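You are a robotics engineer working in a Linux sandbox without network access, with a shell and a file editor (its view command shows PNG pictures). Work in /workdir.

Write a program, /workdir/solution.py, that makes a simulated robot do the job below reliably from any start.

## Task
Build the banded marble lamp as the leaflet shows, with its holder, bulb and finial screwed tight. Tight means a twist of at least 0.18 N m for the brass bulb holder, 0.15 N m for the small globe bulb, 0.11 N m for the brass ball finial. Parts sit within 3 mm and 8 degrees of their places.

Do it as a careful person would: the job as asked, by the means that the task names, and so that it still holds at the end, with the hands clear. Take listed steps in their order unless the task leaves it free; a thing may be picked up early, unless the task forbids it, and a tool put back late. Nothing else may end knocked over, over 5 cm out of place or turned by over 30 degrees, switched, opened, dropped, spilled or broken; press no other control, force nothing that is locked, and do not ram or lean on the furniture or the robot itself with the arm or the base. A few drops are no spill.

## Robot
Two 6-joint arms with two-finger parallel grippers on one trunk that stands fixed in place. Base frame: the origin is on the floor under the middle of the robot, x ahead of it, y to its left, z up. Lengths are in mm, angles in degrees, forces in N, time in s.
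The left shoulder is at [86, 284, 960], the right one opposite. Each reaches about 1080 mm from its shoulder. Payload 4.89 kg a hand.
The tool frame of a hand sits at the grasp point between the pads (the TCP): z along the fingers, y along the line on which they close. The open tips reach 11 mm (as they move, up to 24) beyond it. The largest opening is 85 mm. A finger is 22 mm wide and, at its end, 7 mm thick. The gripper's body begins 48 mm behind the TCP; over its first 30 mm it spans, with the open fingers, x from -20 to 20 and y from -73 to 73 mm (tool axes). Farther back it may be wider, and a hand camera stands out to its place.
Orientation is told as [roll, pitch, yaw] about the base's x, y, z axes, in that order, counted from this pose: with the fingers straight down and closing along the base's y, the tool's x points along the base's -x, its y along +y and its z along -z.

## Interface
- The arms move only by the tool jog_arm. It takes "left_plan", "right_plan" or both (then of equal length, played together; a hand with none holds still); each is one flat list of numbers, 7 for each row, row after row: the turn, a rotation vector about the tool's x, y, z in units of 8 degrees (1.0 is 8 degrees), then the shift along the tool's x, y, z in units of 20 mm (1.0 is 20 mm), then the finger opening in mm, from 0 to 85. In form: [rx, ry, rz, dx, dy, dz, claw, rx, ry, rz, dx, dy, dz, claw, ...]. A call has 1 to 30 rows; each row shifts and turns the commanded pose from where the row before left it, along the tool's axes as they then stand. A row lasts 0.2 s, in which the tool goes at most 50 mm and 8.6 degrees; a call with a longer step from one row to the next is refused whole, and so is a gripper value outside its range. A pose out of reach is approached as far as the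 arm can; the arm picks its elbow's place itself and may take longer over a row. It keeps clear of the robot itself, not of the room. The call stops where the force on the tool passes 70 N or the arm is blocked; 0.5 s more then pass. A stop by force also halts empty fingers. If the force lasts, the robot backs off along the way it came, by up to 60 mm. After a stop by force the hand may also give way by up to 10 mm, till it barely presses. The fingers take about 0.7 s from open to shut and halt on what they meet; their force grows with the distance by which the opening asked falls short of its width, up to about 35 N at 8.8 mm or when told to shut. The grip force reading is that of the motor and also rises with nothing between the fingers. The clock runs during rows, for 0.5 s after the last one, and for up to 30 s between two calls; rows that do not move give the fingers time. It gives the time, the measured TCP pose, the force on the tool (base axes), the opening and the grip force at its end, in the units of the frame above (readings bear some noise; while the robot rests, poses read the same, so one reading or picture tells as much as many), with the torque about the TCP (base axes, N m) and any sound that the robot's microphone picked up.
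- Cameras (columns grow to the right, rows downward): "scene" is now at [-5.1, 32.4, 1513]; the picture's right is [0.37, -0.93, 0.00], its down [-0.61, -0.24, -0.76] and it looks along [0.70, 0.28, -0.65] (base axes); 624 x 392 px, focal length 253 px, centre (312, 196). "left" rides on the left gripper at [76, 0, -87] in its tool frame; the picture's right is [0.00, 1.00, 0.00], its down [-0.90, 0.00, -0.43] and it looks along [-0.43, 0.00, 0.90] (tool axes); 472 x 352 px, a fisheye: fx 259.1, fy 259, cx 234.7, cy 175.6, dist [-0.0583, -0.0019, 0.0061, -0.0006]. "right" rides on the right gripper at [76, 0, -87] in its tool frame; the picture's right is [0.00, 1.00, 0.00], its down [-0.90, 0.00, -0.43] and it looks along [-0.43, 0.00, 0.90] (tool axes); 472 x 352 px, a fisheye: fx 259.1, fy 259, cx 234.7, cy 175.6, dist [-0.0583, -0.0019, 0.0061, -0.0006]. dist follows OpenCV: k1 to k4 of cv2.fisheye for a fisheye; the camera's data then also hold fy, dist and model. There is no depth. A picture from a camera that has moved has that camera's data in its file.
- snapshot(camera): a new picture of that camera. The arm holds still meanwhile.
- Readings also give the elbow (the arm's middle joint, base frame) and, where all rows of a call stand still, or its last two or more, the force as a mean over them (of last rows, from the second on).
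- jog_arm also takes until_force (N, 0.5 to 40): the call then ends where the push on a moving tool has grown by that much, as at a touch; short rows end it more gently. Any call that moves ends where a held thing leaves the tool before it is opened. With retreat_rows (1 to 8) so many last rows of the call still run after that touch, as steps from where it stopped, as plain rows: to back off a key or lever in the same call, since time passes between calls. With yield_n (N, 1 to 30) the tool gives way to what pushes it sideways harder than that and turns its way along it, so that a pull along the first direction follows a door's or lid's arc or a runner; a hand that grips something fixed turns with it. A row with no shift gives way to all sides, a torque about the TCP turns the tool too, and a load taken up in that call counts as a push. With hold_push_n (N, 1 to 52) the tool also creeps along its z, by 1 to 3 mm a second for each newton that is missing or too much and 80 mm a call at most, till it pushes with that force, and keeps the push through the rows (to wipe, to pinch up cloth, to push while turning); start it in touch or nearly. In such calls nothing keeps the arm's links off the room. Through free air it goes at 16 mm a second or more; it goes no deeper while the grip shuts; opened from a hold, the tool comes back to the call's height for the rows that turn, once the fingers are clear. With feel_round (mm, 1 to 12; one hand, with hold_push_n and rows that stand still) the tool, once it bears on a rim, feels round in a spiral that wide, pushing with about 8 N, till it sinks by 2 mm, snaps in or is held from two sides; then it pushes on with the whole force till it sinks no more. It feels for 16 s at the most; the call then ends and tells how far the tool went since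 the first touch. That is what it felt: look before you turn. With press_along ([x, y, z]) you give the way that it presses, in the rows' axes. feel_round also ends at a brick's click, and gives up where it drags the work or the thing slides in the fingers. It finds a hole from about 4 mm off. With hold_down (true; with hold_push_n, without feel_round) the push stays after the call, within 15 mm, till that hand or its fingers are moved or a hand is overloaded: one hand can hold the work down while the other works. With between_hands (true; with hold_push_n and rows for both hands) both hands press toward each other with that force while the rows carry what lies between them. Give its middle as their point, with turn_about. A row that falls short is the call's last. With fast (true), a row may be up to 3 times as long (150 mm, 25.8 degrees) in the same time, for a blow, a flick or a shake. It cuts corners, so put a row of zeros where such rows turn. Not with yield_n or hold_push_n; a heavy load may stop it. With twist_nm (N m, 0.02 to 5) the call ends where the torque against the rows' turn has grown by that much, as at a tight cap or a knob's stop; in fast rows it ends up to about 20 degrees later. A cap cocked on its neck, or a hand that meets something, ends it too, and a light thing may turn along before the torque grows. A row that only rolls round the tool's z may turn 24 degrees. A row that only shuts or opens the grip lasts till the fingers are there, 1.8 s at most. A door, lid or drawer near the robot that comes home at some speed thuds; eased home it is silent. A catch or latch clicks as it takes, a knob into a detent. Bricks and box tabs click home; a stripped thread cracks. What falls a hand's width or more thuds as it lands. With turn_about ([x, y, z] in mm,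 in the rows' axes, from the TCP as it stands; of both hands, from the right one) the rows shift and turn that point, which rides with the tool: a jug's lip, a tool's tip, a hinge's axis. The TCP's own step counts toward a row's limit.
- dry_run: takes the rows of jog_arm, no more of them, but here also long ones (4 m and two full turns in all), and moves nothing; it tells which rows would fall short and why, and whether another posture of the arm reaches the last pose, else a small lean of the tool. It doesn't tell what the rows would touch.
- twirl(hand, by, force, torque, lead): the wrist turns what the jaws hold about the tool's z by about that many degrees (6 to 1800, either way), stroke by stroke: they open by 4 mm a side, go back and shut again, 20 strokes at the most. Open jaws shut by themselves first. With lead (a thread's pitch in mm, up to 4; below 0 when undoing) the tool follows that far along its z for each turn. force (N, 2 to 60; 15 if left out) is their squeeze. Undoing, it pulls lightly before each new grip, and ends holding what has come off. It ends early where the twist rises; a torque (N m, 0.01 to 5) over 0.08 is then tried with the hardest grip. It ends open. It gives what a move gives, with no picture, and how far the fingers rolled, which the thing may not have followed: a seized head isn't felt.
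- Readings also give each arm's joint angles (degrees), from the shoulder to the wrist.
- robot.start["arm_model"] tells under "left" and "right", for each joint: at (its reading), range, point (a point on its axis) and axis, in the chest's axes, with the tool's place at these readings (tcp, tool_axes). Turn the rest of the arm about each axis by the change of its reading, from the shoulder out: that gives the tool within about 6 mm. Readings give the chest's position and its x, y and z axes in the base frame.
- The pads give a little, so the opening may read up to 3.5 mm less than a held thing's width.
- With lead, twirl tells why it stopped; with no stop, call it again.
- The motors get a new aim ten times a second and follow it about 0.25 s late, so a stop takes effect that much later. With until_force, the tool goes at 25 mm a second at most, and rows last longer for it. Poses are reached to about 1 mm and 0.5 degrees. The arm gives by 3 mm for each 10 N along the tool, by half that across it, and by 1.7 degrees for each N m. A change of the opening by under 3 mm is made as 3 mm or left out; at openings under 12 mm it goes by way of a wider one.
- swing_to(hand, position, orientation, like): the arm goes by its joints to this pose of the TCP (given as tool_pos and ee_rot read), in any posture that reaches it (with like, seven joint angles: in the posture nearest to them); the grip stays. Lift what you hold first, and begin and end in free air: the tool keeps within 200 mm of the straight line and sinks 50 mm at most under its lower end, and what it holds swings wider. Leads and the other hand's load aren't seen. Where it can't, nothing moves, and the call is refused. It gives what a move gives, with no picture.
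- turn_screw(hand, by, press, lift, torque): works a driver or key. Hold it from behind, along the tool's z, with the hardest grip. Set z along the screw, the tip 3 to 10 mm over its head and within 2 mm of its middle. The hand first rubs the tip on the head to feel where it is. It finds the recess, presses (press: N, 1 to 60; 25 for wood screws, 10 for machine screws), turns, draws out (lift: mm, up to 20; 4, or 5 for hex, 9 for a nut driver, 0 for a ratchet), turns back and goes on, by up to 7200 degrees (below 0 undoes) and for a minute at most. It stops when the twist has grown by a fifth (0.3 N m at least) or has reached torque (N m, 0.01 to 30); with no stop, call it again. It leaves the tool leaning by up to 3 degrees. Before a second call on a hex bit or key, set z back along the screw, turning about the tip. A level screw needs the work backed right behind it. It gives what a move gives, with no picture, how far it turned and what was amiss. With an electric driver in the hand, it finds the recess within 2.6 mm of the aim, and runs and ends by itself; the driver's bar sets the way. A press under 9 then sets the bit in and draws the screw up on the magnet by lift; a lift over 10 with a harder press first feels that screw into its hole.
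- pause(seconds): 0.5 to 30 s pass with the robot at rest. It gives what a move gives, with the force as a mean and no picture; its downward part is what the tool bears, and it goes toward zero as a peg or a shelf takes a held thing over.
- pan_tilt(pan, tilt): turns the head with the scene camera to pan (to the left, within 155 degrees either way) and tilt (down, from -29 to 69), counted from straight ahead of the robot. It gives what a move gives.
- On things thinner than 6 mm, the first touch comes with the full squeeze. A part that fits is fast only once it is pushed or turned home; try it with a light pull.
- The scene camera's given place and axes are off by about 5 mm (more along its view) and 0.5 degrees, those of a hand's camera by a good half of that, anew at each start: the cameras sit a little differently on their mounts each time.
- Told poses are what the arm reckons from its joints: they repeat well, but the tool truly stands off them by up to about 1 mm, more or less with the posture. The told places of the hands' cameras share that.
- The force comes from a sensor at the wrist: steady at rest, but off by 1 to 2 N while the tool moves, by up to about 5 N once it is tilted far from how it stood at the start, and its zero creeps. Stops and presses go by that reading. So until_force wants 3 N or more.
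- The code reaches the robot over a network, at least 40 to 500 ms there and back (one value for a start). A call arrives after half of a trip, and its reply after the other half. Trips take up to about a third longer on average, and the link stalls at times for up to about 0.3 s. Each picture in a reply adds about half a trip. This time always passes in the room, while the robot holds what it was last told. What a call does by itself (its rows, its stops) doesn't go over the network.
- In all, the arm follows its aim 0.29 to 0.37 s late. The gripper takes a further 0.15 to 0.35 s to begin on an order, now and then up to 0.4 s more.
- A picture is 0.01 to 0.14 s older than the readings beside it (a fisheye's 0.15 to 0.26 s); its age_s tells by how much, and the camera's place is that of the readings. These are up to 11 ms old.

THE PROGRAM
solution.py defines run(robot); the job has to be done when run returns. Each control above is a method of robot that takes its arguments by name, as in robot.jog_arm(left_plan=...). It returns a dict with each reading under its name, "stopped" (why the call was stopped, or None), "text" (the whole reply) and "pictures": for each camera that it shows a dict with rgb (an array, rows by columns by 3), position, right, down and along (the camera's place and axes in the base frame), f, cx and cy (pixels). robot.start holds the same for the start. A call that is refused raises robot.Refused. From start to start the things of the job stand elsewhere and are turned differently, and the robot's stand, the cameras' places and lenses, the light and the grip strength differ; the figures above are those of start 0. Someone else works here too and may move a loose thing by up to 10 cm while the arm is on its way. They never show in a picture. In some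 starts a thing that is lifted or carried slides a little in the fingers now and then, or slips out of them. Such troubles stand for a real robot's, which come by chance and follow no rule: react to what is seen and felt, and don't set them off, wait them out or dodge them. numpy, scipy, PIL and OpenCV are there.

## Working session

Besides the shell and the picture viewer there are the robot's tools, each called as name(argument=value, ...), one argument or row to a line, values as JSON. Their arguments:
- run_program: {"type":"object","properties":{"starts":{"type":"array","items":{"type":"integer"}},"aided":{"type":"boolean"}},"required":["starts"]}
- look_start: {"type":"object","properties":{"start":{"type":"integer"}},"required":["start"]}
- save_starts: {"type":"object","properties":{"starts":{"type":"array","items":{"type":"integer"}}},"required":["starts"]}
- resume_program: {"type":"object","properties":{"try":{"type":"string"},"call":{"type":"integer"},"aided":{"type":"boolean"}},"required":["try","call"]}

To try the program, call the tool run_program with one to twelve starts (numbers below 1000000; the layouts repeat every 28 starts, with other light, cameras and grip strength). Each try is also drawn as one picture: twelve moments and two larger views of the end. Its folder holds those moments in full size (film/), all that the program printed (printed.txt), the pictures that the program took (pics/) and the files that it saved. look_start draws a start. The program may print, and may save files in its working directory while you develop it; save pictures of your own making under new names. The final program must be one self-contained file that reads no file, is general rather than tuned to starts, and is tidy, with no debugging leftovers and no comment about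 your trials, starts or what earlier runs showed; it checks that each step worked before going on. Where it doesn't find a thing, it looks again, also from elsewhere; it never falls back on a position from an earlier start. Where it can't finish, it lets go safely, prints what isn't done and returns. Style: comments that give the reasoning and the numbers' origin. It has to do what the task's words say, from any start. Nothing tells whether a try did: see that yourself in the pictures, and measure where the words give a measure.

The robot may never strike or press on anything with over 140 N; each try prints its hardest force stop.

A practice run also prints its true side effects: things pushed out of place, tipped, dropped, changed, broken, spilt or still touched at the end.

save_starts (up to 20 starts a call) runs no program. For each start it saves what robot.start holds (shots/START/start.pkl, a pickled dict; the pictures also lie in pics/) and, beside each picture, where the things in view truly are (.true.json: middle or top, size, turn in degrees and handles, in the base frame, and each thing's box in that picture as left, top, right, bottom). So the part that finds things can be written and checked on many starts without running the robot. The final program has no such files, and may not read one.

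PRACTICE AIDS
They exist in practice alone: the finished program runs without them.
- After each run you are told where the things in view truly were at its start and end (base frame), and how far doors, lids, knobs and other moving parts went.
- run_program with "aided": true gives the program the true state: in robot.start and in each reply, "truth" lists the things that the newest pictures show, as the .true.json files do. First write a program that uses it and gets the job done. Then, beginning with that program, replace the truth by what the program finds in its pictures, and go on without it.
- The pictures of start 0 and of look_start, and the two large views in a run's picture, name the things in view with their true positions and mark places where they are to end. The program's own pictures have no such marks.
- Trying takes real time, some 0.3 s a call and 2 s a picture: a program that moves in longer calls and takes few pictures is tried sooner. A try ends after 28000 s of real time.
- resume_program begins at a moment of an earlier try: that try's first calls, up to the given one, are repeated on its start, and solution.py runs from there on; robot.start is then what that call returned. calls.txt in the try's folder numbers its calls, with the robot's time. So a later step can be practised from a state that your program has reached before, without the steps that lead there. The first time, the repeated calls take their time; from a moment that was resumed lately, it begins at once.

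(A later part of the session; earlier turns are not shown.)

```bash
cd /workdir/src; cat 10_geom.py 20_parts.py
```

```text
import collections
import functools
import itertools

import cv2
import numpy as np
from scipy.spatial import ConvexHull
from scipy.spatial.distance import cdist
from scipy.spatial.transform import Rotation

cv2.setNumThreads(1)

# ======================================================================================
# Geometry. Lengths are in mm, angles in degrees, poses are 4 x 4 matrices.
# ======================================================================================

X, Y, UP = np.eye(3)
TABLE = 740.0  # height of the bench top above the floor


def unit(v):
    v = np.asarray(v, float)
    return v / (np.sqrt((v * v).sum(-1, keepdims=True)) + 1e-12)


def cross(a, b):
    """Cross product along the last axis, without np.cross's overhead."""
    return a[..., [1, 2, 0]] * b[..., [2, 0, 1]] - a[..., [2, 0, 1]] * b[..., [1, 2, 0]]


def turn(axis, degrees):
    return cv2.Rodrigues(np.radians(degrees) * np.asarray(axis, float))[0]


def turn_vector(R):
    return Rotation.from_matrix(R).as_rotvec(degrees=True)


def angle(a, b):
    return np.degrees(np.arccos(np.clip(unit(a) @ unit(b), -1, 1)))


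def askew(A, B):
    """The angle between two poses."""
    return np.degrees(np.arccos(np.clip(((A[:3, :3] * B[:3, :3]).sum() - 1) / 2, -1, 1)))


def heading(degrees):
    return np.array([np.cos(np.radians(degrees)), np.sin(np.radians(degrees)), 0.0])


def bearing(v):
    return np.degrees(np.arctan2(v[1], v[0]))


def pose(p=(0, 0, 0), R=np.eye(3)):
    T = np.eye(4)
    T[:3, :3], T[:3, 3] = R, p
    return T


def inverse(T):
    return pose(-T[:3, :3].T @ T[:3, 3], T[:3, :3].T)


def place(T, points):
    return np.asarray(points, float) @ T[:3, :3].T + T[:3, 3]


def shifted(T, by):
    return pose(T[:3, 3] + by, T[:3, :3])


def turned(T, R, about):
    """T turned by R (base axes) about a point."""
    return pose(about + R @ (T[:3, 3] - about), R @ T[:3, :3])


def align(a, b):
    """The least rotation that takes direction a to direction b."""
    axis = cross(unit(a), unit(b))
    return turn(unit(axis) if axis @ axis > 1e-12 else X, angle(a, b))


def line(a, b, spacing, ends=False):
    """Evenly spaced points on a segment, with or without its ends."""
    a, b = np.asarray(a, float), np.asarray(b, float)
    n = max(1, int(round(np.linalg.norm(b - a) / spacing)))
    t = np.linspace(0, 1, n + 1) if ends else (np.arange(n) + 0.5) / n
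    return a + t[:, None] * (b - a)


def circle(n):
    a = (np.arange(n) + 0.5) * 2 * np.pi / n
    return np.column_stack([np.cos(a), np.sin(a), np.zeros(n)])


class Solid:
    """A convex body, kept as the planes that bound it."""

    def __init__(self, corners):
        self.corners = np.asarray(corners, float)
        self.planes = np.unique(ConvexHull(self.corners).equations.round(4), axis=0)
        self.middle = (self.corners.min(0) + self.corners.max(0)) / 2
        self.radius = np.linalg.norm(self.corners - self.middle, axis=1).max()

    def distance(self, points):
        """Signed distance; a little too small beyond edges, which errs on the safe side."""
        return (self.planes[:, :3] @ points.T + self.planes[:, 3:]).max(0)

    def hides(self, points, eye, grow):
        """Which of the sight lines from the points to the eye pass through the body."""
        at_point = self.planes[:, :3] @ points.T + (self.planes[:, 3:] - grow)
        at_eye = self.planes[:, :3] @ eye + (self.planes[:, 3] - grow)
        t = at_point / (at_point - at_eye[:, None] + 1e-9)
        facing = at_eye > 0
        # A line is inside after crossing the last plane turned from the eye, till it crosses one facing it.
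        enter = np.where(at_point[~facing] > 0, t[~facing], 0).max(0, initial=0)
        leave = np.where(at_point[facing] > 0, -1, t[facing]).min(0, initial=1)
        return enter < leave


class Shape:
    """A thing as a union of convex solids, with the contours that a camera sees of it."""

    def __init__(self, spacing):
        self.spacing = spacing  # between contour samples
        self.solids, self.skin = [], []
        self.creases, self.tubes, self.balls = [], [], []

    def solid(self, corners, skin):
        self.solids.append(Solid(corners))
        self.skin.append(skin)
        return self

    def crease(self, a, b, normal, other_normal):
        tangent = unit(np.subtract(b, a))
        self.creases += [np.r_[p, tangent, normal, other_normal] for p in line(a, b, self.spacing)]

    def ring(self, radius, z, face, at=(0, 0), rim=True):
        """A circle on a face that looks up (face = 1) or down (-1); a rim is seen from the side too."""
        for d in circle(max(10, int(2 * np.pi * radius / self.spacing))):
            self.creases.append(np.r_[np.r_[at, z] + radius * d, cross(UP, d), face * UP, d if rim else face * UP - 0.01 * d])
        return self

    def block(self, low, high, z0, z1, at=(0, 0), hole=0.0):
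        """A box or a tapered block: low and high are its (x, y) sizes at z0 and z1."""
        signs = np.array([[1, 1], [-1, 1], [-1, -1], [1, -1]]) / 2
        lower = np.column_stack([signs * low + at, np.full(4, z0)])
        upper = np.column_stack([signs * high + at, np.full(4, z1)])
        sides = [unit(cross(lower[(i + 1) % 4] - lower[i], upper[i] - lower[i])) for i in range(4)]
        skin = []
        for i in range(4):
            j = (i + 1) % 4
            for a, b, n, m in ((lower[i], lower[j], -UP, sides[i]), (upper[i], upper[j], UP, sides[i]),
                               (lower[i], upper[i], sides[i], sides[i - 1])):
                self.crease(a, b, n, m)
                skin.append(line(a, b, max(8.0, self.spacing), ends=True))
            for z, face in ((z0, -UP), (z1, UP)) if hole else ():
                self.crease(np.r_[signs[i] * hole, z], np.r_[signs[j] * hole, z], face, face - 0.01 * sides[i])
        return self.solid(np.vstack([lower, upper]), np.vstack(skin))

    def cylinder(self, radius, z0, z1, at=(0, 0), ends=(-1, 1), top_radius=None, wall=None):
        radii = (radius, radius if top_radius is None else top_radius)
        a, b = np.r_[at, z0], np.r_[at, z1]
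        for face in ends:
            self.ring(radii[face > 0], z1 if face > 0 else z0, face, at)
        self.tubes += [np.r_[p, UP, np.interp(p[2], (z0, z1), radii), side] for p in line(a, b, self.spacing) for side in (-1, 1)]
        rim = circle(max(8, int(radius * 0.6)))
        skin = [line(a + radii[0] * d, b + radii[1] * d, 12.0, ends=True) for d in rim]
        if wall is None:
            return self.solid(np.vstack([a + radii[0] * circle(16), b + radii[1] * circle(16)]), np.vstack(skin))
        for pair in zip(circle(16), np.roll(circle(16), 1, 0)):
            self.solid([end + r * d for end in (a, b) for r in (radius - wall, radius) for d in pair], np.vstack(skin))
        return self

    def wire(self, points, radius):
        for a, b in zip(np.array(points[:-1], float), np.array(points[1:], float)):
            self.tubes += [np.r_[p, unit(b - a), radius, side] for p in line(a, b, self.spacing) for side in (-1, 1)]
            section = radius * circle(6) @ align(UP, (b - a) * np.sign(b[2] - a[2] + 1e-9)).T
            self.solid(np.vstack([a + section, b + section]), line(a, b, 6.0, ends=True))
        return self

    def ball(self, radius, z):
        self.balls += [np.r_[0, 0, z, radius, d[:2]] for d in circle(int(2 * np.pi * radius / self.spacing))]
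        levels = np.radians([-85, -60, -30, 0, 30, 60, 85])
        corners = np.vstack([radius * np.cos(e) * circle(12) + (z + radius * np.sin(e)) * UP for e in levels])
        return self.solid(corners, corners[::2])

    def done(self, airy):
        """airy: it is all wire and wall, so that the bench shows through it."""
        self.skin = np.unique(np.vstack(self.skin).round(2), axis=0)
        self.creases = np.array(self.creases).reshape(-1, 12)
        self.tubes = np.array(self.tubes).reshape(-1, 8)
        self.balls = np.array(self.balls).reshape(-1, 6)
        self.corners = np.vstack([s.corners for s in self.solids])
        self.middle = (self.corners.min(0) + self.corners.max(0)) / 2
        self.radius = np.linalg.norm(self.corners - self.middle, axis=1).max()
        # Points a few millimetres under the surface: no bench can show where they are.
        half = np.ptp(self.corners, axis=0) / 2
        core = self.middle + (self.skin - self.middle) * np.maximum(1 - 5 / half, 0.3)
        core = self.skin if airy else core[self.distance(core) < -1]
        self.airy = airy
        self.core = core[np.random.default_rng(0).permutation(len(core))[:30]]
        return self

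    def distance(self, points):
        return np.min([s.distance(points) for s in self.solids], axis=0)

    def contours(self, eye):
        """Samples of the contour seen from a point, with tangents that have the thing on their right."""
        c = self.creases
        sight = eye - c[:, :3]
        first, second = (sight * c[:, 6:9]).sum(1), (sight * c[:, 9:]).sum(1)
        # A face at under 6 degrees of grazing shows no edge of its own.
        facing = np.maximum(first, second) > 0.1 * np.linalg.norm(sight, axis=1)
        nearer = np.where((first > second)[:, None], c[:, 6:9], c[:, 9:])
        outward = c[:, 6:9] + c[:, 9:]
        found = [(c[:, :3], c[:, 3:6], outward - (outward * nearer).sum(1, keepdims=True) * nearer, facing)]
        if len(self.tubes):
            t = self.tubes
            sight = eye - t[:, :3]
            across = sight - (sight * t[:, 3:6]).sum(1, keepdims=True) * t[:, 3:6]
            away = np.linalg.norm(across, axis=1, keepdims=True) + 1e-6
            s = np.minimum(t[:, 6:7] / away, 1)
            outward = (s * across + np.sqrt(1 - s * s) * t[:, 7:] * cross(t[:, 3:6], across)) / away
            found.append((t[:, :3] + t[:, 6:7] * outward, t[:, 3:6], outward, away[:, 0] > t[:, 6] + 0.15 * np.linalg.norm(sight, axis=1)))
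        if len(self.balls):
            b = self.balls
            away = np.linalg.norm(eye - b[:, :3], axis=1, keepdims=True)
            sight = (eye - b[:, :3]) / away
            first = unit(cross(sight, np.array([0.01, 0.02, 1.0])))
            outward = b[:, 4:5] * first + b[:, 5:6] * cross(sight, first)
            s = np.minimum(b[:, 3:4] / away, 1)
            points = b[:, :3] + b[:, 3:4] * (s * sight + np.sqrt(1 - s * s) * outward)
            found.append((points, cross(sight, outward), outward, np.ones(len(b), bool)))
        points, tangents, outward, keep = map(np.concatenate, zip(*found))
        sense = np.where((cross(eye - points, tangents) * outward).sum(1) > 0, 1, -1)
        return points[keep], (tangents * sense[:, None])[keep]


# ======================================================================================
# The kit. Sizes are measured on the parts; each frame has z up as the part is fitted
# and its origin in the middle of its underside.
# ======================================================================================

HOLE = 13.0  # the square hole in the blocks, bands and saddle
SLAB, SHOULDER, ROD_TOP = 26.0, 148.5, 163.0  # the foot: top of its slab, square rod, threaded tip
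SLEEVE_X, SADDLE_PLATE, SLEEVE_TOP = 34.7, 6.0, 23.5
HARP_WIRE = [(35, 0), (35, 18), (42, 48), (42, 74), (35, 96), (21, 107), (8, 110)]
HARP_HUB, HARP_TOP = (103.0, 115.0), 130.0
SHADE_RADIUS, SHADE_HEIGHT, WASHER = 75.0, 108.0, (99.0, 102.0)
BOARD, PEG_SEAT = 8.0, 18.0
RIB = 0.8  # the holder's ribs stand out of its body by this
GLOBE, KNOB = 49.5, 26.5  # centres of the bulb's globe and the finial's ball
BALLS = {'bulb': GLOBE, 'finial': KNOB}
CUP_X, SOCKET_X, STAND_SEAT = -60.0, 45.0, 12.0  # on the stand


def make_shapes():
    saddle = Shape(3).block((81.4, 32), (81.4, 32), 0, SADDLE_PLATE, hole=HOLE)
    harp = Shape(3).cylinder(11, *HARP_HUB).cylinder(3, HARP_HUB[1], HARP_TOP, ends=(1,))
    stand = Shape(5).block((190, 60), (190, 60), 0, STAND_SEAT).cylinder(13.5, STAND_SEAT, 30, (CUP_X, 0), ends=(1,))
    for side in (-1, 1):
        saddle.cylinder(6, SADDLE_PLATE, SLEEVE_TOP, (side * SLEEVE_X, 0), ends=(1,))
        harp.wire([(side * x, 0, z) for x, z in HARP_WIRE], 2.0)
        stand.cylinder(7, STAND_SEAT, 30, (SOCKET_X + side * HARP_WIRE[0][0], 0), ends=(1,))
    shade = Shape(6).cylinder(SHADE_RADIUS, 0, SHADE_HEIGHT, wall=1.5).cylinder(13, *WASHER, ends=(1,))
    for k in range(3):
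        shade.wire([r * heading(120 * k) + 100.5 * UP for r in (14, 72)], 1.5)
    # The leaflet is an A3 card that leans back by 25 degrees on a prop; its face looks along -x.
    leaflet, face = Shape(12), np.array([(125, -210, 269), (0, -210, 0), (0, 210, 0), (125, 210, 269)], float)
    for a, b in zip(face, face[1:]):
        leaflet.crease(a, b, unit([-269, 0, 125]), unit([-269, 0, 125]))
    leaflet.solid(np.vstack([face, face[1:3] + 200 * X]), np.vstack([line(face[i - 1], face[i], 15) for i in range(4)]))
    foot = Shape(4).block((110, 110), (110, 110), 0, SLAB).block((12, 12), (12, 12), SLAB, SHOULDER)
    bulb = Shape(2.5).cylinder(3.5, 0, 3.5, ends=(-1,), top_radius=6.5).cylinder(6.7, 3.5, 18, ends=(-1,))
    bulb.cylinder(7.5, 18, 26, ends=(), top_radius=10.5)
    shapes = {
        'foot': foot.cylinder(5, SHOULDER, ROD_TOP, ends=(1,)),
        'short block': Shape(3).block((56, 56), (40, 40), 0, 32, hole=HOLE),
        'band': Shape(3).block((42.2, 42.2), (42.2, 42.2), 0, 6, hole=HOLE),
        'thin block': Shape(3).block((40, 40), (40, 40), 0, 12, hole=HOLE),
        'tall block': Shape(3).block((40, 40), (52, 52), 0, 44, hole=HOLE),
        'saddle': saddle,
        'holder': Shape(2.5).cylinder(14.2, 0, 40),
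        'bulb': bulb.cylinder(10.5, 26, 35, ends=(), top_radius=18).ball(22.4, GLOBE),
        'finial': Shape(2).cylinder(10, 0, 12).ball(13.3, KNOB),
        'harp': harp,
        'shade': shade,
        'leaflet': leaflet,
        'peg board': Shape(8).block((330, 60), (330, 60), 0, BOARD),
        'stand': stand.ring(7.3, 30, 1, (CUP_X, 0), rim=False),
    }
    return {name: shape.done(name in ('harp', 'shade')) for name, shape in shapes.items()}


SHAPES = make_shapes()


class Thing:
    def __init__(self, kind, T, level=True):
        self.kind, self.shape, self.T = kind, SHAPES[kind], T
        self.level = level  # it lies flat on a known height, so only x, y and yaw are open
        self.score, self.inspected, self.doubted = 0.0, False, False
        self.fallen = False  # it may lie any way up
        self.ready = False  # it lies where one grip will take it to its place on the lamp

    @property
    def T(self):
        return self._T

    @T.setter
    def T(self, T):
        self._T, self.middle = T, place(T, self.shape.middle)

    @property
    def clearance(self):
        """The height of its lowest corner over the bench."""
        return (self.shape.corners @ self.T[2, :3]).min() + self.T[2, 3] - TABLE
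```

```bash
cd /workdir/src; cat 80_shop.py
```

```text
# ======================================================================================
# What the robot knows of the bench, and how it looks at it
# ======================================================================================

# x, y, pitch and yaw of the hand for the overview. Every place within reach is seen from at
# least three sides, and 300 mm over the bench the hand clears all that stands on it at first.
OVERVIEW = {
    'left': [(700, 660, 0, 0), (800, 620, -10, -70), (870, 420, -8, 0), (700, 400, 0, 0), (790, 300, -5, 90),
             (820, 170, -10, -10), (680, 150, 0, 0)],
    'right': [(680, 60, 0, 0), (830, -30, -18, 15), (790, -60, -12, -80), (680, -200, 0, 0), (860, -230, -8, 0),
              (790, -280, 0, 80)],
}
CLOSE_REACHES = (8, 5, 3, 2, 1.2)  # px: a close picture shows the survey's 2 to 3 mm of error larger
PRESENT = 0.3  # close up, a thing in its place scores 0.4 to 0.85, and an empty place under 0.2
FAINT = 0.2  # marble on marble, or brass in glare, shows no more than this
FIRM = 0.45  # a part that is held as supposed scores over 0.55
LEANING = (8, 8, 0.7, 1.5, 1.5, 8)  # one picture tells little of height and tilt, so these stay near what is known
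# On the lamp the saddle can turn a little about the rod, and the harp rocks in its sleeves.
PLAY = {'saddle': (0.05, 0.05, 0.02, 0.02, 0.02, 3), 'harp': (0.2, 0.2, 0.02, 1.5, 0.2, 0.2)}


def viewpoints(point, distance, things, count):
    """Poses from which a hand camera sees a point from different sides."""
    options = []
    for side, yaw, lean, farther in itertools.product(SIDES, range(0, 360, 30), (0, 20, 40), (0, 70)):
        outward = unit((point - shoulder(side)) * [1, 1, 0])
        R = turn(cross(outward, UP), lean) @ hand_down(yaw)
        T = pose(point - R @ place(CAMERA, (distance + farther) * UP), R)
        q, sight = joints(side, T), R @ CAMERA[:3, 2]
        if q is not None and sight[2] < -0.6:  # the camera keeps farther off only where tall things leave no room
            options.append((strain(q) + lean / 40 + q[0] / 40 + farther / 7, side, T, sight))
    chosen = []
    while options and len(chosen) < count:
        # A second picture is worth most from a new direction, and quickest with the same arm.
        options.sort(key=lambda o: o[0] + sum(max(0, 55 - angle(o[3], c[3])) / 12 + (o[1] != c[1]) for c in chosen))
        _, side, T, _ = option = options.pop(0)
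        eye = place(T, CAMERA[:3, 3])
        hidden = any(solid.hides(place(inverse(thing.T), [point]), place(inverse(thing.T), eye), 3.0)[0]
                     for thing in things if np.linalg.norm(thing.middle - point) > 25 for solid in thing.shape.solids)
        # The fingers may open as the hand arrives and shut as it leaves, so nothing may stand between them.
        if not hidden and bench_gap(T, 85) > 55 and all(free(side, T, opening, things, 15) for opening in (85, 45, 0)):
            chosen.append(option)
    return [(side, T) for _, side, T, _ in chosen]


def grooves(holder, view):
    """The ripple in brightness along the holder's upper half less that along its lower half."""
    eye = place(inverse(holder.T), view.T[:3, 3])
    heights = np.arange(5, 35.1, 0.25)
    skin = np.array([15 * heading(bearing(eye) + a) + heights[:, None] * UP for a in range(-50, 51, 10)])
    profile = view.sample(view.rgb.astype(np.float32), view.project(place(holder.T, skin))).mean(-1)
    # The grooves are 3 mm apart, which is 12 samples: the difference of two blurs passes that.
    ripple = abs(cv2.GaussianBlur(profile, (9, 1), 1.5) - cv2.GaussianBlur(profile, (31, 1), 6))
    return ripple[:, (heights > 22) & (heights < 33)].mean() - ripple[:, (heights > 7) & (heights < 18)].mean()


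class Workshop:
    def __init__(self, robot):
        self.link = Link(robot)
        self.arms = {side: Arm(self.link, side) for side in SIDES}
        self.things = []  # all that is known to be on the bench or in a hand
        self.lamp = []  # the foot and the parts fitted to it, in order
        self.bench = None
        self.shunned = []  # poses of the tool at which something went wrong
        self.lost = []  # things that are not where they were, in their last known poses
        self.fruitless = 0  # surveys in a row that left something unfound

    def loose(self, kind=None):
        return [thing for thing in but(self.things, *self.lamp) if kind in (None, thing.kind)]

    def base(self):
        """The frame of the part last fitted, at the height of the foot's underside."""
        return self.lamp[-1].T @ pose(-([0] + [step.seat for step in STEPS])[len(self.lamp) - 1] * UP)

    def travel(self, arm, T):
        load = None if arm.held is None else (arm.held.kind, arm.in_hand)
        way = route(arm.side, arm.tool, T, arm.opening if load is None else arm.width + 4, but(self.things, arm.held),
                    self.arms[OTHER[arm.side]].spine, load)
        self.shunned.append(T)  # till the arm is there
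        if way is None:
            raise Trouble(f'the {arm.side} arm finds no free way')
        arm.follow(way, rest=2)
        self.shunned.pop()

    def park(self, arm):
        if np.linalg.norm(arm.tool[:3, 3] - PARK[arm.side][:3, 3]) > 20:
            self.travel(arm, PARK[arm.side])

    def go(self, arm, T):
        self.park(self.arms[OTHER[arm.side]])
        self.travel(arm, T)

    def views_from(self, poses):
        """Pictures from those of the poses that can be got to."""
        views = []
        for side, T in poses:
            arm = self.arms[side]
            try:
                self.go(arm, T)
            except Trouble:
                continue
            if arm.opening < 85:  # wide open, the fingers hide the least
                arm.fingers(85)
            views.append(arm.look())
        return views

    def overview(self):
        poses = []
        for side in SIDES:
            for x, y, pitch, yaw in OVERVIEW[side]:
                heights = (pose((x, y, TABLE + z), hand_down(yaw, pitch)) for z in (300, 330, 360))
                poses += [(side, T) for T in heights if free(side, T, 85, self.things, 25)][:1]
        return self.views_from(poses)

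    def survey(self):
        """Look the whole bench over: keep what is where it was, and search for the rest."""
        views, first = self.overview(), self.bench is None
        if first:
            calibrate([], views, (5, 4, 2))
        ground = Ground(views)
        if first:
            self.bench = ground.bench
        if len(self.lamp) == 1:  # a bare foot is set up anew, wherever it now stands
            self.lamp = []
        kept = [thing for thing in self.loose() if not thing.doubted and self.still_there(thing, views)]
        self.lost += but(self.loose(), *kept)
        self.things = self.lamp + kept
        if self.lamp:
            self.find_lamp(ground)
        take_stock(ground, self.things, [thing.kind for thing in self.lost if thing.fallen])
        if first:
            calibrate([thing for thing in self.things if thing.kind != 'leaflet'], views, (2, 1.5))
        for kind in missing(self.things):
            self.hunt(kind, ground)
        self.lost = [thing for thing in self.lost if thing.kind in missing(self.things)]
        self.fruitless = self.fruitless + 1 if missing(self.things) else 0

    def still_there(self, thing, views):
        """What no picture shows is taken to be where it was."""
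        before, score = thing.T, settle(thing, views, self.things)
        if score is None or score <= TRUSTED:
            thing.T = before
        return score is None or score > TRUSTED

    def hunt(self, kind, ground):
        """Look closely where a missing thing was last seen, and where the bench shows something unknown."""
        last = of_kind(self.lost, kind)[-1:]
        origin = last[0].middle if last else np.array([800.0, 150, TABLE])
        # A part that falls comes to rest within about 100 mm, unless it rolls.
        places = [(np.linalg.norm((at - origin)[:2]), at, 10) for at in ground.patches(self.things)]
        places += [(130, origin, 100)] * len(last)
        leads, count = [], len(self.things)
        for _, at, within in sorted(places, key=lambda entry: entry[0])[:3 + self.fruitless]:
            # Among so many poses a wrong one may score 0.5, so a weak lead waits for a look of its own.
            leads += self.search(kind, ground, at, within, 0.55)
            if len(self.things) > count:
                return
        due = STEPS[len(self.lamp) - 1]
        on_lamp = self.find_on_lamp(due, best_views(self.lamp[-1], ground.views, 1)) if self.lamp and kind == due.kind else None
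        if on_lamp and self.adopt(due, on_lamp, TRUSTED):
            return
        lead = max(leads, key=lambda guess: guess.score or 0, default=None)
        if lead and (lead.score or 0) > PRESENT:
            self.search(kind, ground, lead.middle, 10, TRUSTED)
        if len(self.things) == count and on_lamp and last and in_line(last[0], self.lamp[0], 20):
            self.adopt(due, on_lamp, FAINT)

    def search(self, kind, ground, at, within, bar):
        """Take close pictures of a place and try the thing there any way up; returns what was tried."""
        at = np.r_[at[:2], TABLE + 15]
        close = self.views_from(viewpoints(at, 140 + 1.5 * SHAPES[kind].radius, self.things, min(3 + self.fruitless, 6)))
        ground = Ground(ground.views + close)
        guesses = fallen_guesses(ground, self.things, kind, at, within) if kind not in FIXED else []
        guesses += usual_guesses(ground, self.things, [kind])
        for guess in guesses:
            guess.fallen = True
        accept(guesses, ground.views, self.things, bar)
        return guesses

    def find_on_lamp(self, step, views):
        """A part that was let go over the lamp is in its seat, or is held up on a thread or on the rod's shoulder."""
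        base = self.base()
        views = views + self.views_from(viewpoints(place(base, (step.rests + 10) * UP), 150 + SHAPES[step.kind].radius, self.things, 2))
        seated = [Thing(step.kind, shifted(goal, (step.rests - step.seat) * UP)) for goal in step.goals(base)[:2]]
        held_up = [Thing(step.kind, base @ pose(SHOULDER * UP, turn(UP, yaw))) for yaw in range(0, 180, 10) if step.on_rod]
        fit(self.lamp, views, self.things + seated[:1], RESTING, CLOSE_REACHES)
        for trial in seated + held_up:
            trial.score = fit([trial], views, self.things, (0.7, 0.7, 0.3, 0.3, 0.3, 3), CLOSE_REACHES[1:]) or 0
        return max(seated + held_up, key=lambda trial: trial.score)

    def adopt(self, step, part, bar):
        """Take a part as being on the lamp if it scores enough, and as fitted if it needs nothing more."""
        if part.score > bar:
            part.inspected = True
            self.things.append(part)
            if not step.thread and not (step.on_rod and part.T[2, 3] - TABLE > (step.seat + SHOULDER) / 2):
                self.lamp.append(part)
        return part.score > bar

    def find_lamp(self, ground):
        """The lamp, as far as it is built, is where it was or else where the bench shows a foot."""
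        foot = self.lamp[0]
        on_foot = [inverse(foot.T) @ part.T for part in self.lamp]
        guesses = ground.guesses('foot', USUAL_RESTS['foot'], ground.covered(self.loose()), 3)
        places = [foot.T] + [max((guess.T @ pose(R=turn(UP, yaw)) for yaw in SQUARE), key=lambda T: T[:3, 0] @ foot.T[:3, 0])
                             for guess in guesses]
        trials = [[Thing(part.kind, T @ local) for part, local in zip(self.lamp, on_foot)] for T in places]
        best = max(trials, key=lambda trial: fit(trial, best_views(trial[0], ground.views), trial + self.loose()) or 0)
        for part, found in zip(self.lamp, best):
            part.T = found.T

    def confirm(self, group, views):
        """Correct the place of things that stand together from close pictures, which must show them."""
        before = [thing.T for thing in group]
        if group[0].kind == 'harp':
            self.rock(group[0], views)
        fit(group, views, self.things, RESTING if group[0].level else LEANING, CLOSE_REACHES)
        score = merit(group[0], views, self.things) if len(group) == 1 else support(group, views, self.things)
        if (score or 0) < PRESENT:
            for thing, T in zip(group, before):
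                thing.T = T
            raise Trouble(f'the {group[0].kind} is not seen where it was', group[0])
        for i, thing in enumerate(group):
            if i and thing.kind in PLAY:
                fit(group[i:], views, self.things, PLAY[thing.kind], CLOSE_REACHES[1:], thing.T)

    def rock(self, harp, views):
        """In the stand's wide sockets the harp may have flopped farther than a fit follows thin wire."""
        trials = [Thing('harp', harp.T @ pose(R=turn(X, lean))) for lean in (0, -2, 2, -4, 4)]
        harp.T = max(trials, key=lambda t: fit([t], views, but(self.things, harp), PLAY['harp'], CLOSE_REACHES[1:], t.T) or 0).T

    def vanished(self, view, but_for):
        """Loose things that this picture should show well, and does not."""
        near = [thing for thing in but(self.loose(), *but_for) if thing.kind != 'leaflet' and best_views(thing, [view])
                and np.linalg.norm(thing.middle - view.T[:3, 3]) < 300 + thing.shape.radius]
        shares = [(thing, support([thing], [view], self.things)) for thing in near]
        return [thing for thing, share in shares if share is not None and share < 0.15]

    def inspect(self, thing):
        """Two close pictures settle a part's tilt, and which end of the holder is which."""
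        if thing.inspected or thing.level and thing.kind != 'holder':
            return
        views = self.views_from(viewpoints(thing.middle, 175, self.things, 2))
        if not thing.level:
            fit([thing], views, self.things, FREE, CLOSE_REACHES)
            if thing.kind in BALLS:
                turn_stem(thing, views, self.things)
            if thing.clearance < 2:  # within the fit's error of the bench, so on it
                thing.T = shifted(thing.T, -thing.clearance * UP)
        self.confirm([thing], views)
        if thing.kind == 'holder' and sum(grooves(thing, view) for view in views) < 0:
            thing.T = thing.T @ pose(2 * thing.shape.middle, turn(X, 180))
        thing.inspected = True

    def see_held(self, arm, view):
        """Find how the part lies between the pads. They leave it free to slide along them and to pivot."""
        frame = view.tool @ pose((fingertip(arm.width) - 10) * UP)
        spread = (3, 0.4, 3, 0.3, 1.5, 0.3)
        if arm.held.kind in BALLS:
            # A ball can also swivel, but that shows only from the side: from above it hides its stem.
            swivel = 3 if angle(view.T[:3, 2], -arm.held.T[:3, 2]) > 45 else 0.15
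            spread = spread[:3] + (swivel,) * 3
        elif arm.width < 25 and arm.held.kind != 'foot':  # held by a small round hub or sleeve, or by a thin wall
            spread = spread[:3] + (1.5,) * 3
        # A part that slides goes down, mostly along the camera's line of sight, where a fit alone would not follow it.
        part, others, down = arm.held, but(self.things, arm.held), unit(view.tool[2, 1] * view.tool[:3, 1] - UP)
        most = place(part.T, part.shape.corners)[:, 2].max() - frame[2, 3] + 14
        trials = [Thing(part.kind, shifted(part.T, slide * down)) for slide in np.arange(0, max(most, 1), 4)]
        for trial in trials:
            slid = trial is not trials[0]  # then it may have gone sideways too
            trial.score = (fit([trial], [view], others, spread, (14, 10) * slid + CLOSE_REACHES, frame) or 0) - 0.04 * slid
        best = max(trials, key=lambda trial: trial.score)
        if best.score > PRESENT:
            part.T, arm.in_hand = best.T, inverse(view.tool) @ best.T
        return best.score
```

```bash
cd /workdir/src; cat 90_job.py
```

```text
# ======================================================================================
# Building the lamp
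# ======================================================================================

SCREWED = ('holder', 'bulb', 'finial')
PATIENCE, MOST_MOVES = 8, 40  # setbacks and moves spent on one step before the robot gives up


def upright(thing):
    return thing.T[2, 2] > 0.9


def reaches(side, point, reserve=0):
    """Whether the hand gets to a point while pointing straight down."""
    return joints(side, pose(point, hand_down()), -reserve) is not None


def hosts(side, step, base, others, reserve):
    """Whether this arm can fit the step's part to a foot at base."""
    planner = Planner(others, None, step, base, reserve=reserve)
    return any(planner.fitting(side, grip) for grip in grips(Thing(step.kind, base)) if grip.lean in step.leans[:2])


def foreseen(step, site, others):
    """The things as they will be at a later step, when the parts before it have left the bench for the lamp."""
    before = STEPS[:STEPS.index(step)]
    staying = [thing for thing in others if thing.kind != 'foot' and all(thing.kind != done.kind for done in before)]
    return staying + [site] + [Thing(done.kind, goal) for done in before
                               for goal in done.goals(site.T)[:2 if done.kind == 'saddle' else 1]]


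def gap_to(site, thing):
    if np.linalg.norm(thing.middle - site.middle) > thing.shape.radius + 170:
        return np.inf
    return site.shape.distance(place(inverse(site.T) @ thing.T, thing.shape.skin)).min()


def in_the_way(site, others, gap=16.0):
    return [thing for thing in others if thing.kind not in FIXED + ('harp',) and gap_to(site, thing) < gap]


def sites(bench, foot, others):
    """Poses for the foot, those first that leave room around it and take the fewest extra moves."""
    fixed = [thing for thing in others if thing.kind in FIXED]
    room = room_map(bench, fixed)
    fetchers = {thing: {side for side in SIDES if reaches(side, thing.middle + HOVER * UP)} or set(SIDES) for thing in others}
    options = []
    for T in [foot.T] + [pose((x, y, TABLE)) for x in range(670, 860, 12) for y in range(-300, 350, 12)]:
        site, space = Thing('foot', T), room[cell_on_grid(T[:3, 3])]
        if space < 64 or any(gap_to(site, thing) < 8 for thing in fixed):
            continue
        # What lies on its side has to be picked up and stood upright in any case.
        moves = sum(0.1 if thing.kind in SCREWED else 1 for thing in in_the_way(site, others)) + (T is not foot.T)
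        # The foot never ends exactly where it is put: 12 degrees of the elbow leave 18 mm of reach for that.
        for reserve, risk in ((12, 0), (4, 1)):
            # An upright hand is 365 mm up for the finial, and for the parts up to the bulb never above 280 mm.
            high, low = ({side for side in SIDES if reaches(side, T[:3, 3] + height * UP, reserve)} for height in (365, 280))
            fitters = {step.kind: high if step.kind in ('harp', 'shade', 'finial') else low for step in STEPS}
            handed_over = sum(thing.kind in fitters and not fetchers[thing] & fitters[thing.kind] for thing in others)
            if high:
                cost = moves + risk + handed_over - 0.5 * (len(high) + len(low)) - min(space, 130) / 25
                options.append((cost, site, fitters, reserve))
    for _, site, fitters, reserve in sorted(options, key=lambda option: option[0]):
        staying = but(others, *in_the_way(site, others)) + [site]
        # The harp stands nowhere but in its stand, so one grip has to take it from there to the lamp.
        planner = Planner(foreseen(HARP, site, but(staying, *of_kind(staying, 'harp'))), None, HARP, site.T, reserve=reserve)
        if (all(planner.direct(harp) for harp in of_kind(others, 'harp') if upright(harp))
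                and all(hosts(side, step, site.T, staying, reserve / 2) for step in STEPS for side in fitters[step.kind])):
            yield site


class Fitter(Workshop):
    def __init__(self, robot):
        super().__init__(robot)
        self.site = None  # the foot, as it is to stand or stands

    def partner(self, step):
        """What this step's part goes onto, and the frame from which its heights count."""
        if step in STEPS:
            return self.lamp, self.base()
        stand = self.loose('stand')
        if not stand:
            raise Trouble('the stand is not to be seen')
        return stand, stand[0].T @ pose(STOWING[step.kind][1] * X)

    def planner(self, part, step=None, without=(), away=()):
        others, away = but(self.things, part, *without), list(away)
        if self.site is not None:
            away.append((self.site.middle, 190))  # the shade's radius and the hand's
        if step in STEPS[len(self.lamp):]:
            return Planner(others, self.bench, step, self.site.T, away, self.shunned, foreseen(step, self.site, others))
        return Planner(others, self.bench, step, step and self.partner(step)[1], away, self.shunned)

    # ---- single moves, each of which checks that it worked

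    def pick(self, arm, part, grip):
        arm.opening = grip.opening
        self.go(arm, hover_over(part.T @ grip.G))
        view = arm.look()
        self.confirm([part], [view])
        for thing in self.vanished(view, [part]):
            raise Trouble(f'the {thing.kind} has been moved', thing)
        T = part.T @ grip.G
        self.shunned.append(T)  # till the part is up
        if arm.feel(between(T, hover_over(T), 20)[0]) > 3 or arm.feel(T) > 1.5:
            raise Trouble(f'the fingers met something at the {part.kind}', part)
        off = (inverse(T) @ arm.tool)[:3, 3] * [1, 0, 1]  # closing centres the part between the pads
        if part.kind in SCREWED and self.lamp and in_line(part, self.lamp[0], 5):  # left from an earlier attempt
            self.unscrew(arm, STEPS[len(self.lamp) - 1])
        arm.fingers(0)
        if arm.empty or not grip.width - 4.5 < arm.width < grip.width + 3.5:
            raise Trouble(f'the fingers shut to {arm.width} mm on the {part.kind}', part)
        arm.held, arm.in_hand, arm.source = part, inverse(grip.shut.G @ pose(off)), part.T
        # The foot weighs 9 N and no other part over 3 N: a harder pull would lift what the part is caught on.
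        if arm.feel(shifted(arm.tool, 22 * UP), force=25 if part.kind == 'foot' else 9) > 3:
            arm.feel(T)
            self.release(arm)
            raise Trouble(f'the {part.kind} is caught', part)
        self.shunned.pop()
        arm.follow([shifted(arm.tool, (HOVER - 22) * UP)], step=15)

    def release(self, arm):
        arm.held = None
        arm.fingers(opening_for(arm.width))

    def put(self, arm, T):
        """Set the held part down on the bench."""
        part = arm.held
        self.go(arm, hover_over(T @ inverse(arm.in_hand)))
        self.see_held(arm, arm.look())
        tool = T @ inverse(arm.in_hand)
        if arm.feel(shifted(tool, 10 * UP), step=15) < 3:
            arm.feel(shifted(tool, -15 * UP), step=4)
        # An early touch means that the part has slid down in the fingers, or that something is under it.
        if (part.T - T)[2, 3] > 6 and self.see_held(arm, arm.look()) > FIRM and (part.T - T)[2, 3] > 6:
            self.shunned.append(tool)
            raise Trouble(f'the {part.kind} did not meet the bench where it should')
        self.release(arm)
        part.T, part.level, part.fallen = T, True, False
        arm.follow([hover_over(arm.tool)], step=15, rest=2)
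        self.confirm([part], [arm.look()])

    def push(self, arm, part, first, last):
        """Slide a part along the bench with the shut fingers. Where it ends has to be seen."""
        arm.opening = 0
        self.go(arm, backed(first))
        self.confirm([part], [arm.look()])
        self.shunned.append(first)
        if arm.feel(first) < 3:
            arm.feel(last, force=8)
        arm.feel(backed(shifted(arm.tool, 4 * unit((first - last)[:3, 3]))), force=12)
        raise Trouble(f'the {part.kind} had to be pushed into the open', part)

    def mate(self, arm, step, goal):
        """Lower the held part onto its partner till it is home; returns the pose of its seat."""
        part, on_base = arm.held, inverse(self.partner(step)[1]) @ goal

        def tool_at(height):
            T = shifted(self.partner(step)[1] @ on_base, (height - step.seat) * UP)
            tool = T @ inverse(arm.in_hand)
            # Twirling turns about the tool's z, so that has to be plumb.
            return turned(tool, align(tool[:3, 2], -UP), T[:3, 3]) if step.thread else tool

        def height():
            return part.T[2, 3] - TABLE

        def sink():
            arm.feel(shifted(arm.tool, (step.rests - 7 - height()) * UP))
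            if step.on_rod and step.home < height() < SHOULDER - 10:  # it only rubs
                arm.feel(shifted(arm.tool, (step.rests - 7 - height()) * UP))
            elif not step.on_rod and step.home < height() < step.home + 6:  # it may have slid in the fingers
                self.see_held(arm, arm.look())
            return height() < step.home

        def tap_round():
            for way in circle(5)[[0, 2, 4, 1, 3]]:
                arm.follow([shifted(arm.tool, 4 * UP), shifted(tool_at(height() + 4), step.taps * way)], step=15)
                if sink():
                    return

        for _ in range(3):
            self.go(arm, step.stand_off(tool_at(step.seat), step.halts[0]))
            for halt in step.halts:
                if halt < step.halts[0] and arm.feel(tool_at(halt), step=15) > 3:
                    raise Trouble(f'the {part.kind} met something on its way down')
                # Part and partner in one picture: what is left of the camera's errors shifts both alike.
                view = arm.look()
                if self.see_held(arm, view) < FIRM:
                    raise Trouble(f'the {part.kind} has shifted in the fingers')
                self.confirm(self.partner(step)[0], [view])
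                arm.follow([tool_at(halt)], step=15)
            if step.thread and angle(arm.in_hand[:3, 2], -UP) > 4:
                raise Trouble(f'the {part.kind} sits askew in the fingers')
            for over in (8, 4):  # each short move ends nearer its aim than a long one does
                arm.follow([tool_at(step.meets + over)], step=15)
            stuck_at = np.inf
            while not sink():
                if height() > stuck_at - 2:
                    break
                stuck_at = height()
                tap_round() if step.taps else arm.feel_round()
            else:
                if height() < step.rests - 5:
                    raise Trouble(f'the {part.kind} met nothing', *self.partner(step)[0][:1])
                return self.partner(step)[1] @ on_base
            arm.feel(shifted(arm.tool, (step.halts[0] - height()) * UP), force=12)
        raise Trouble(f'the {part.kind} does not go on')

    def screw(self, arm, step):
        """Twirl the part till it is tight. The turns that this takes show whether it ran down its thread."""
        part, thread, rolled, torque = arm.held, step.thread, 0, step.thread.asked
        slid = arm.in_hand[2, 3] - (PINCH[part.kind][0] + fingertip(arm.width) - 10)
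        if slid > 4:  # it would screw itself out of the fingers, so they take it lower down
            self.release(arm)
            arm.feel(shifted(arm.tool, -slid * UP))
        arm.held = None
        for _ in range(8):
            more, stopped = arm.twirl(np.clip(step.turns + 540 - rolled, 90, 1800), torque, thread.pitch)
            rolled += more
            if arm.empty:
                raise Trouble(f'the {part.kind} has got out of the fingers', part)
            if stopped and 'torque asked for' in stopped:
                if rolled > 0.6 * step.turns:
                    return
                break
            if stopped:  # the fingers slip before the twist is reached: a smaller margin has to do
                torque = max(0.85 * torque, 1.3 * thread.needed)
            elif rolled > step.turns + 700:
                break
        self.unscrew(arm, step)
        arm.fingers(0)
        arm.held = part
        raise Trouble(f'the {part.kind} does not run on its thread', part)

    def unscrew(self, arm, step):
        """Undo the part between the open fingers; twirl ends holding it once it has come off."""
        rolled = 0
        while rolled < step.turns + 720 and arm.width > PINCH[step.kind][1] + 3:
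            rolled += max(arm.twirl(-900, 1.5 * step.thread.asked, step.thread.pitch)[0], 300)

    def attach(self, arm, step, goal):
        part = arm.held
        seat = self.mate(arm, step, goal)
        if step.thread:
            self.screw(arm, step)
            seat = self.base() @ pose(step.seat * UP)
        else:
            self.release(arm)
        part.T, part.level = seat, True
        if step in STEPS:
            self.lamp.append(part)
        arm.follow([backed(arm.tool)], step=15, rest=2)
        view = arm.look()
        self.confirm(self.lamp if step in STEPS else self.partner(step)[0] + [part], [view])
        if step.on_rod and SHOULDER - step.seat < 10:  # too little between seat and shoulder to go by feel alone
            self.things.remove(part)
            self.lost.append(self.lamp.pop())
            self.adopt(step, self.find_on_lamp(step, [view]), FAINT)

    # ---- setting up

    def set_up_foot(self):
        """Make the next move toward standing the foot where both arms can work on it."""
        if not self.loose('foot'):
            raise Trouble('the foot is not to be seen')
        foot = self.loose('foot')[0]
        others = but(self.things, foot)
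        for site in itertools.islice(sites(self.bench, foot, others), 30):
            self.site = site
            for thing in others:
                thing.ready = False
            if self.prepare() or any(self.shift_aside(thing) for thing in in_the_way(site, others)):
                return
            if not in_the_way(site, others, 8) and (site.T is foot.T or self.move_foot(foot, site, others)):
                self.lamp, self.site = [foot], foot
                return
        raise Trouble('there is no place to build the lamp')

    def move_foot(self, foot, site, others):
        """Carry the foot by its rod, under which its weight hangs plumb."""
        ways = []
        for cost, side, grip in self.planner(foot).picks(foot, range(-2, 5)):
            for yaw in SQUARE if can_grip(side, foot, grip, others) else ():
                there = Thing('foot', site.T @ pose(R=turn(UP, yaw)))
                if can_grip(side, there, grip, others):
                    ways.append((cost + strain(joints(side, there.T @ grip.G)) + abs(grip.lean - 1) / 4
                                 + angle(there.T[:3, 0], foot.T[:3, 0]) / 180, side, grip, there.T))
        if ways:
            _, side, grip, T = min(ways, key=lambda way: way[0])
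            self.pick(self.arms[side], foot, grip)
            self.put(self.arms[side], T)
        return bool(ways)

    # ---- fitting the parts

    def begin(self, step, part, regrips):
        """Carry out the first move of a plan with so many regrips, if there is such a plan."""
        plan = lifts_off(part, but(self.things, part)) and self.planner(part, step).plan(part, regrips)
        if plan:
            side, grip, T = plan[0]
            self.pick(self.arms[side], part, grip)
            if regrips:
                self.put(self.arms[side], T)
            else:
                self.attach(self.arms[side], step, T)
        return bool(plan)

    def prepare(self):
        """Regrip early what will need it: a leaning or far-reaching arm needs room that the lamp will take."""
        for step in STEPS[len(self.lamp):]:
            for part in self.loose(step.kind):
                stow = part.kind in STOWING and not upright(part)
                part.ready = part.ready or not stow and bool(self.planner(part, step).direct(part))
                if not part.ready:
                    self.inspect(part)
                    if any(self.begin(STOWING[part.kind][0], part, regrips - 1) if stow else self.begin(step, part, regrips)
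                           for regrips in (1, 2)):
                        return True
        return False

    def advance(self, step):
        """Make the next move toward fitting this step's part."""
        parts = self.loose(step.kind)
        if not parts:
            raise Trouble(f'no {step.kind} is to be seen')
        for part in parts:
            self.inspect(part)
        if step.kind in STOWING and not upright(parts[0]):
            step = STOWING[step.kind][0]
        if not any(self.begin(step, part, regrips) for regrips in range(3) for part in parts):
            self.make_room(step, max(parts, key=lambda part: load_gap(part, but(self.things, part))))

    def make_room(self, step, part):
        """Move a loose neighbour that keeps the hand from a part, or else get the part itself into the open."""
        def is_key(other):
            planner = self.planner(part, step, [other])
            return lifts_off(part, planner.others) and (planner.plan(part, 0) or planner.plan(part, 1))

        near = [other for other in but(self.loose(), part) if other.kind not in FIXED + ('harp',)
                and np.linalg.norm(other.middle - part.middle) < 130 + other.shape.radius]
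        near.sort(key=lambda other: -overlap(part, other))
        for thing in itertools.chain(filter(is_key, near), [part], (other for other in near if overlap(part, other) > -30)):
            if self.shift_aside(thing, [(part.middle, 170)]):
                return
        stowed = on_peg(part) or part.kind in STOWING and upright(part)  # a push would take the board along
        for side, first, last in () if stowed else self.planner(part).pushes(part):
            self.push(self.arms[side], part, first, last)
        raise Trouble(f'no grip on the {step.kind} is free', part)

    def shift_aside(self, thing, away=()):
        """Put a thing elsewhere, upright if that can be had in one move."""
        if not lifts_off(thing, but(self.things, thing)):
            return False
        self.inspect(thing)
        if thing.kind == 'bulb' and not upright(thing) and self.begin(STOWING['bulb'][0], thing, 0):
            return True
        planner = self.planner(thing, away=[(thing.middle, 100), *away])
        for side, grip, there in planner.placings(thing.kind, planner.usable_picks(thing), ways_up(thing), planner.spots(thing)):
            self.pick(self.arms[side], thing, grip)
            self.put(self.arms[side], there.T)
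            return True
        return False

    # ---- when something goes wrong

    def rise(self, arm):
        """Straight up, the way it came down, till the hand and its load are clear of everything."""
        others = but(self.things, arm.held)
        for lift in range(0, 200, 15):
            T = shifted(arm.tool, lift * UP)
            if joints(arm.side, shifted(T, 15 * UP), SLACK) is None:
                break
            load = 30 if arm.held is None else load_gap(Thing(arm.held.kind, T @ arm.in_hand), others)
            if bench_gap(T, arm.width) > 45 and min(load, hand_gap(T, arm.width, others)) > 8:
                break
        if lift:
            arm.feel(T, force=25)

    def set_down(self, arm):
        """Leave what the hand holds where it can be picked up again."""
        part, grip = arm.held, Grip(inverse(arm.in_hand), 0, arm.width)
        planner, picks = self.planner(part), [(0, arm.side, grip)]
        for _, _, there in planner.placings(part.kind, picks, ways_up(Thing(part.kind, arm.source)), planner.spots(part)):
            return self.put(arm, there.T)
        if part.kind in STOWING and not any(stand.doubted for stand in self.loose('stand')):
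            step = STOWING[part.kind][0]
            fitting = self.planner(part, step).fitting(arm.side, grip)
            if fitting:
                return self.attach(arm, step, fitting[1])
        for _, _, there in planner.placings(part.kind, picks, [part.T[2, :3]], planner.spots(part)):
            return self.put(arm, there.T)
        raise Trouble(f'there is no place for the {part.kind}')

    def clear_hands(self):
        for arm in self.arms.values():
            if arm.held is not None and arm.empty:
                self.things.remove(arm.held)
                self.lost.append(arm.held)
                arm.held.fallen, arm.held = True, None
            if arm.held is None and arm.opening == 0:
                self.release(arm)
            self.rise(arm)
            if arm.held is not None:
                self.set_down(arm)

    def next_move(self):
        if not self.lamp:
            self.set_up_foot()
        elif not self.prepare():
            self.advance(STEPS[len(self.lamp) - 1])

    def build(self):
        moves, setbacks, unsure = collections.Counter(), collections.Counter(), True
        while len(self.lamp) <= len(STEPS) and moves[len(self.lamp)] < MOST_MOVES and setbacks[len(self.lamp)] < PATIENCE:
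            moves[len(self.lamp)] += 1
            try:
                if unsure:
                    self.clear_hands()
                    self.survey()
                    unsure = False
                else:
                    self.next_move()
            except Trouble as trouble:
                print(f'{trouble}; looking again')
                setbacks[len(self.lamp)] += 1
                unsure = True
        self.finish()

    def retire(self, arm):
        if arm.held is not None:  # no better place was found: it is lowered onto whatever is under it
            arm.feel(shifted(arm.tool, (TABLE - arm.tool[2, 3]) * UP))
            self.release(arm)
            self.rise(arm)
        self.park(arm)

    def finish(self):
        for action in [self.clear_hands] + [functools.partial(self.retire, arm) for arm in self.arms.values()]:
            try:
                action()
            except Trouble as trouble:
                print(trouble)
        undone = [step.kind for step in STEPS[max(len(self.lamp) - 1, 0):]]
        print('not fitted: ' + ', '.join(undone) if undone else 'the lamp is built, and holder, bulb and finial are tight')


def run(robot):
    Fitter(robot).build()
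```

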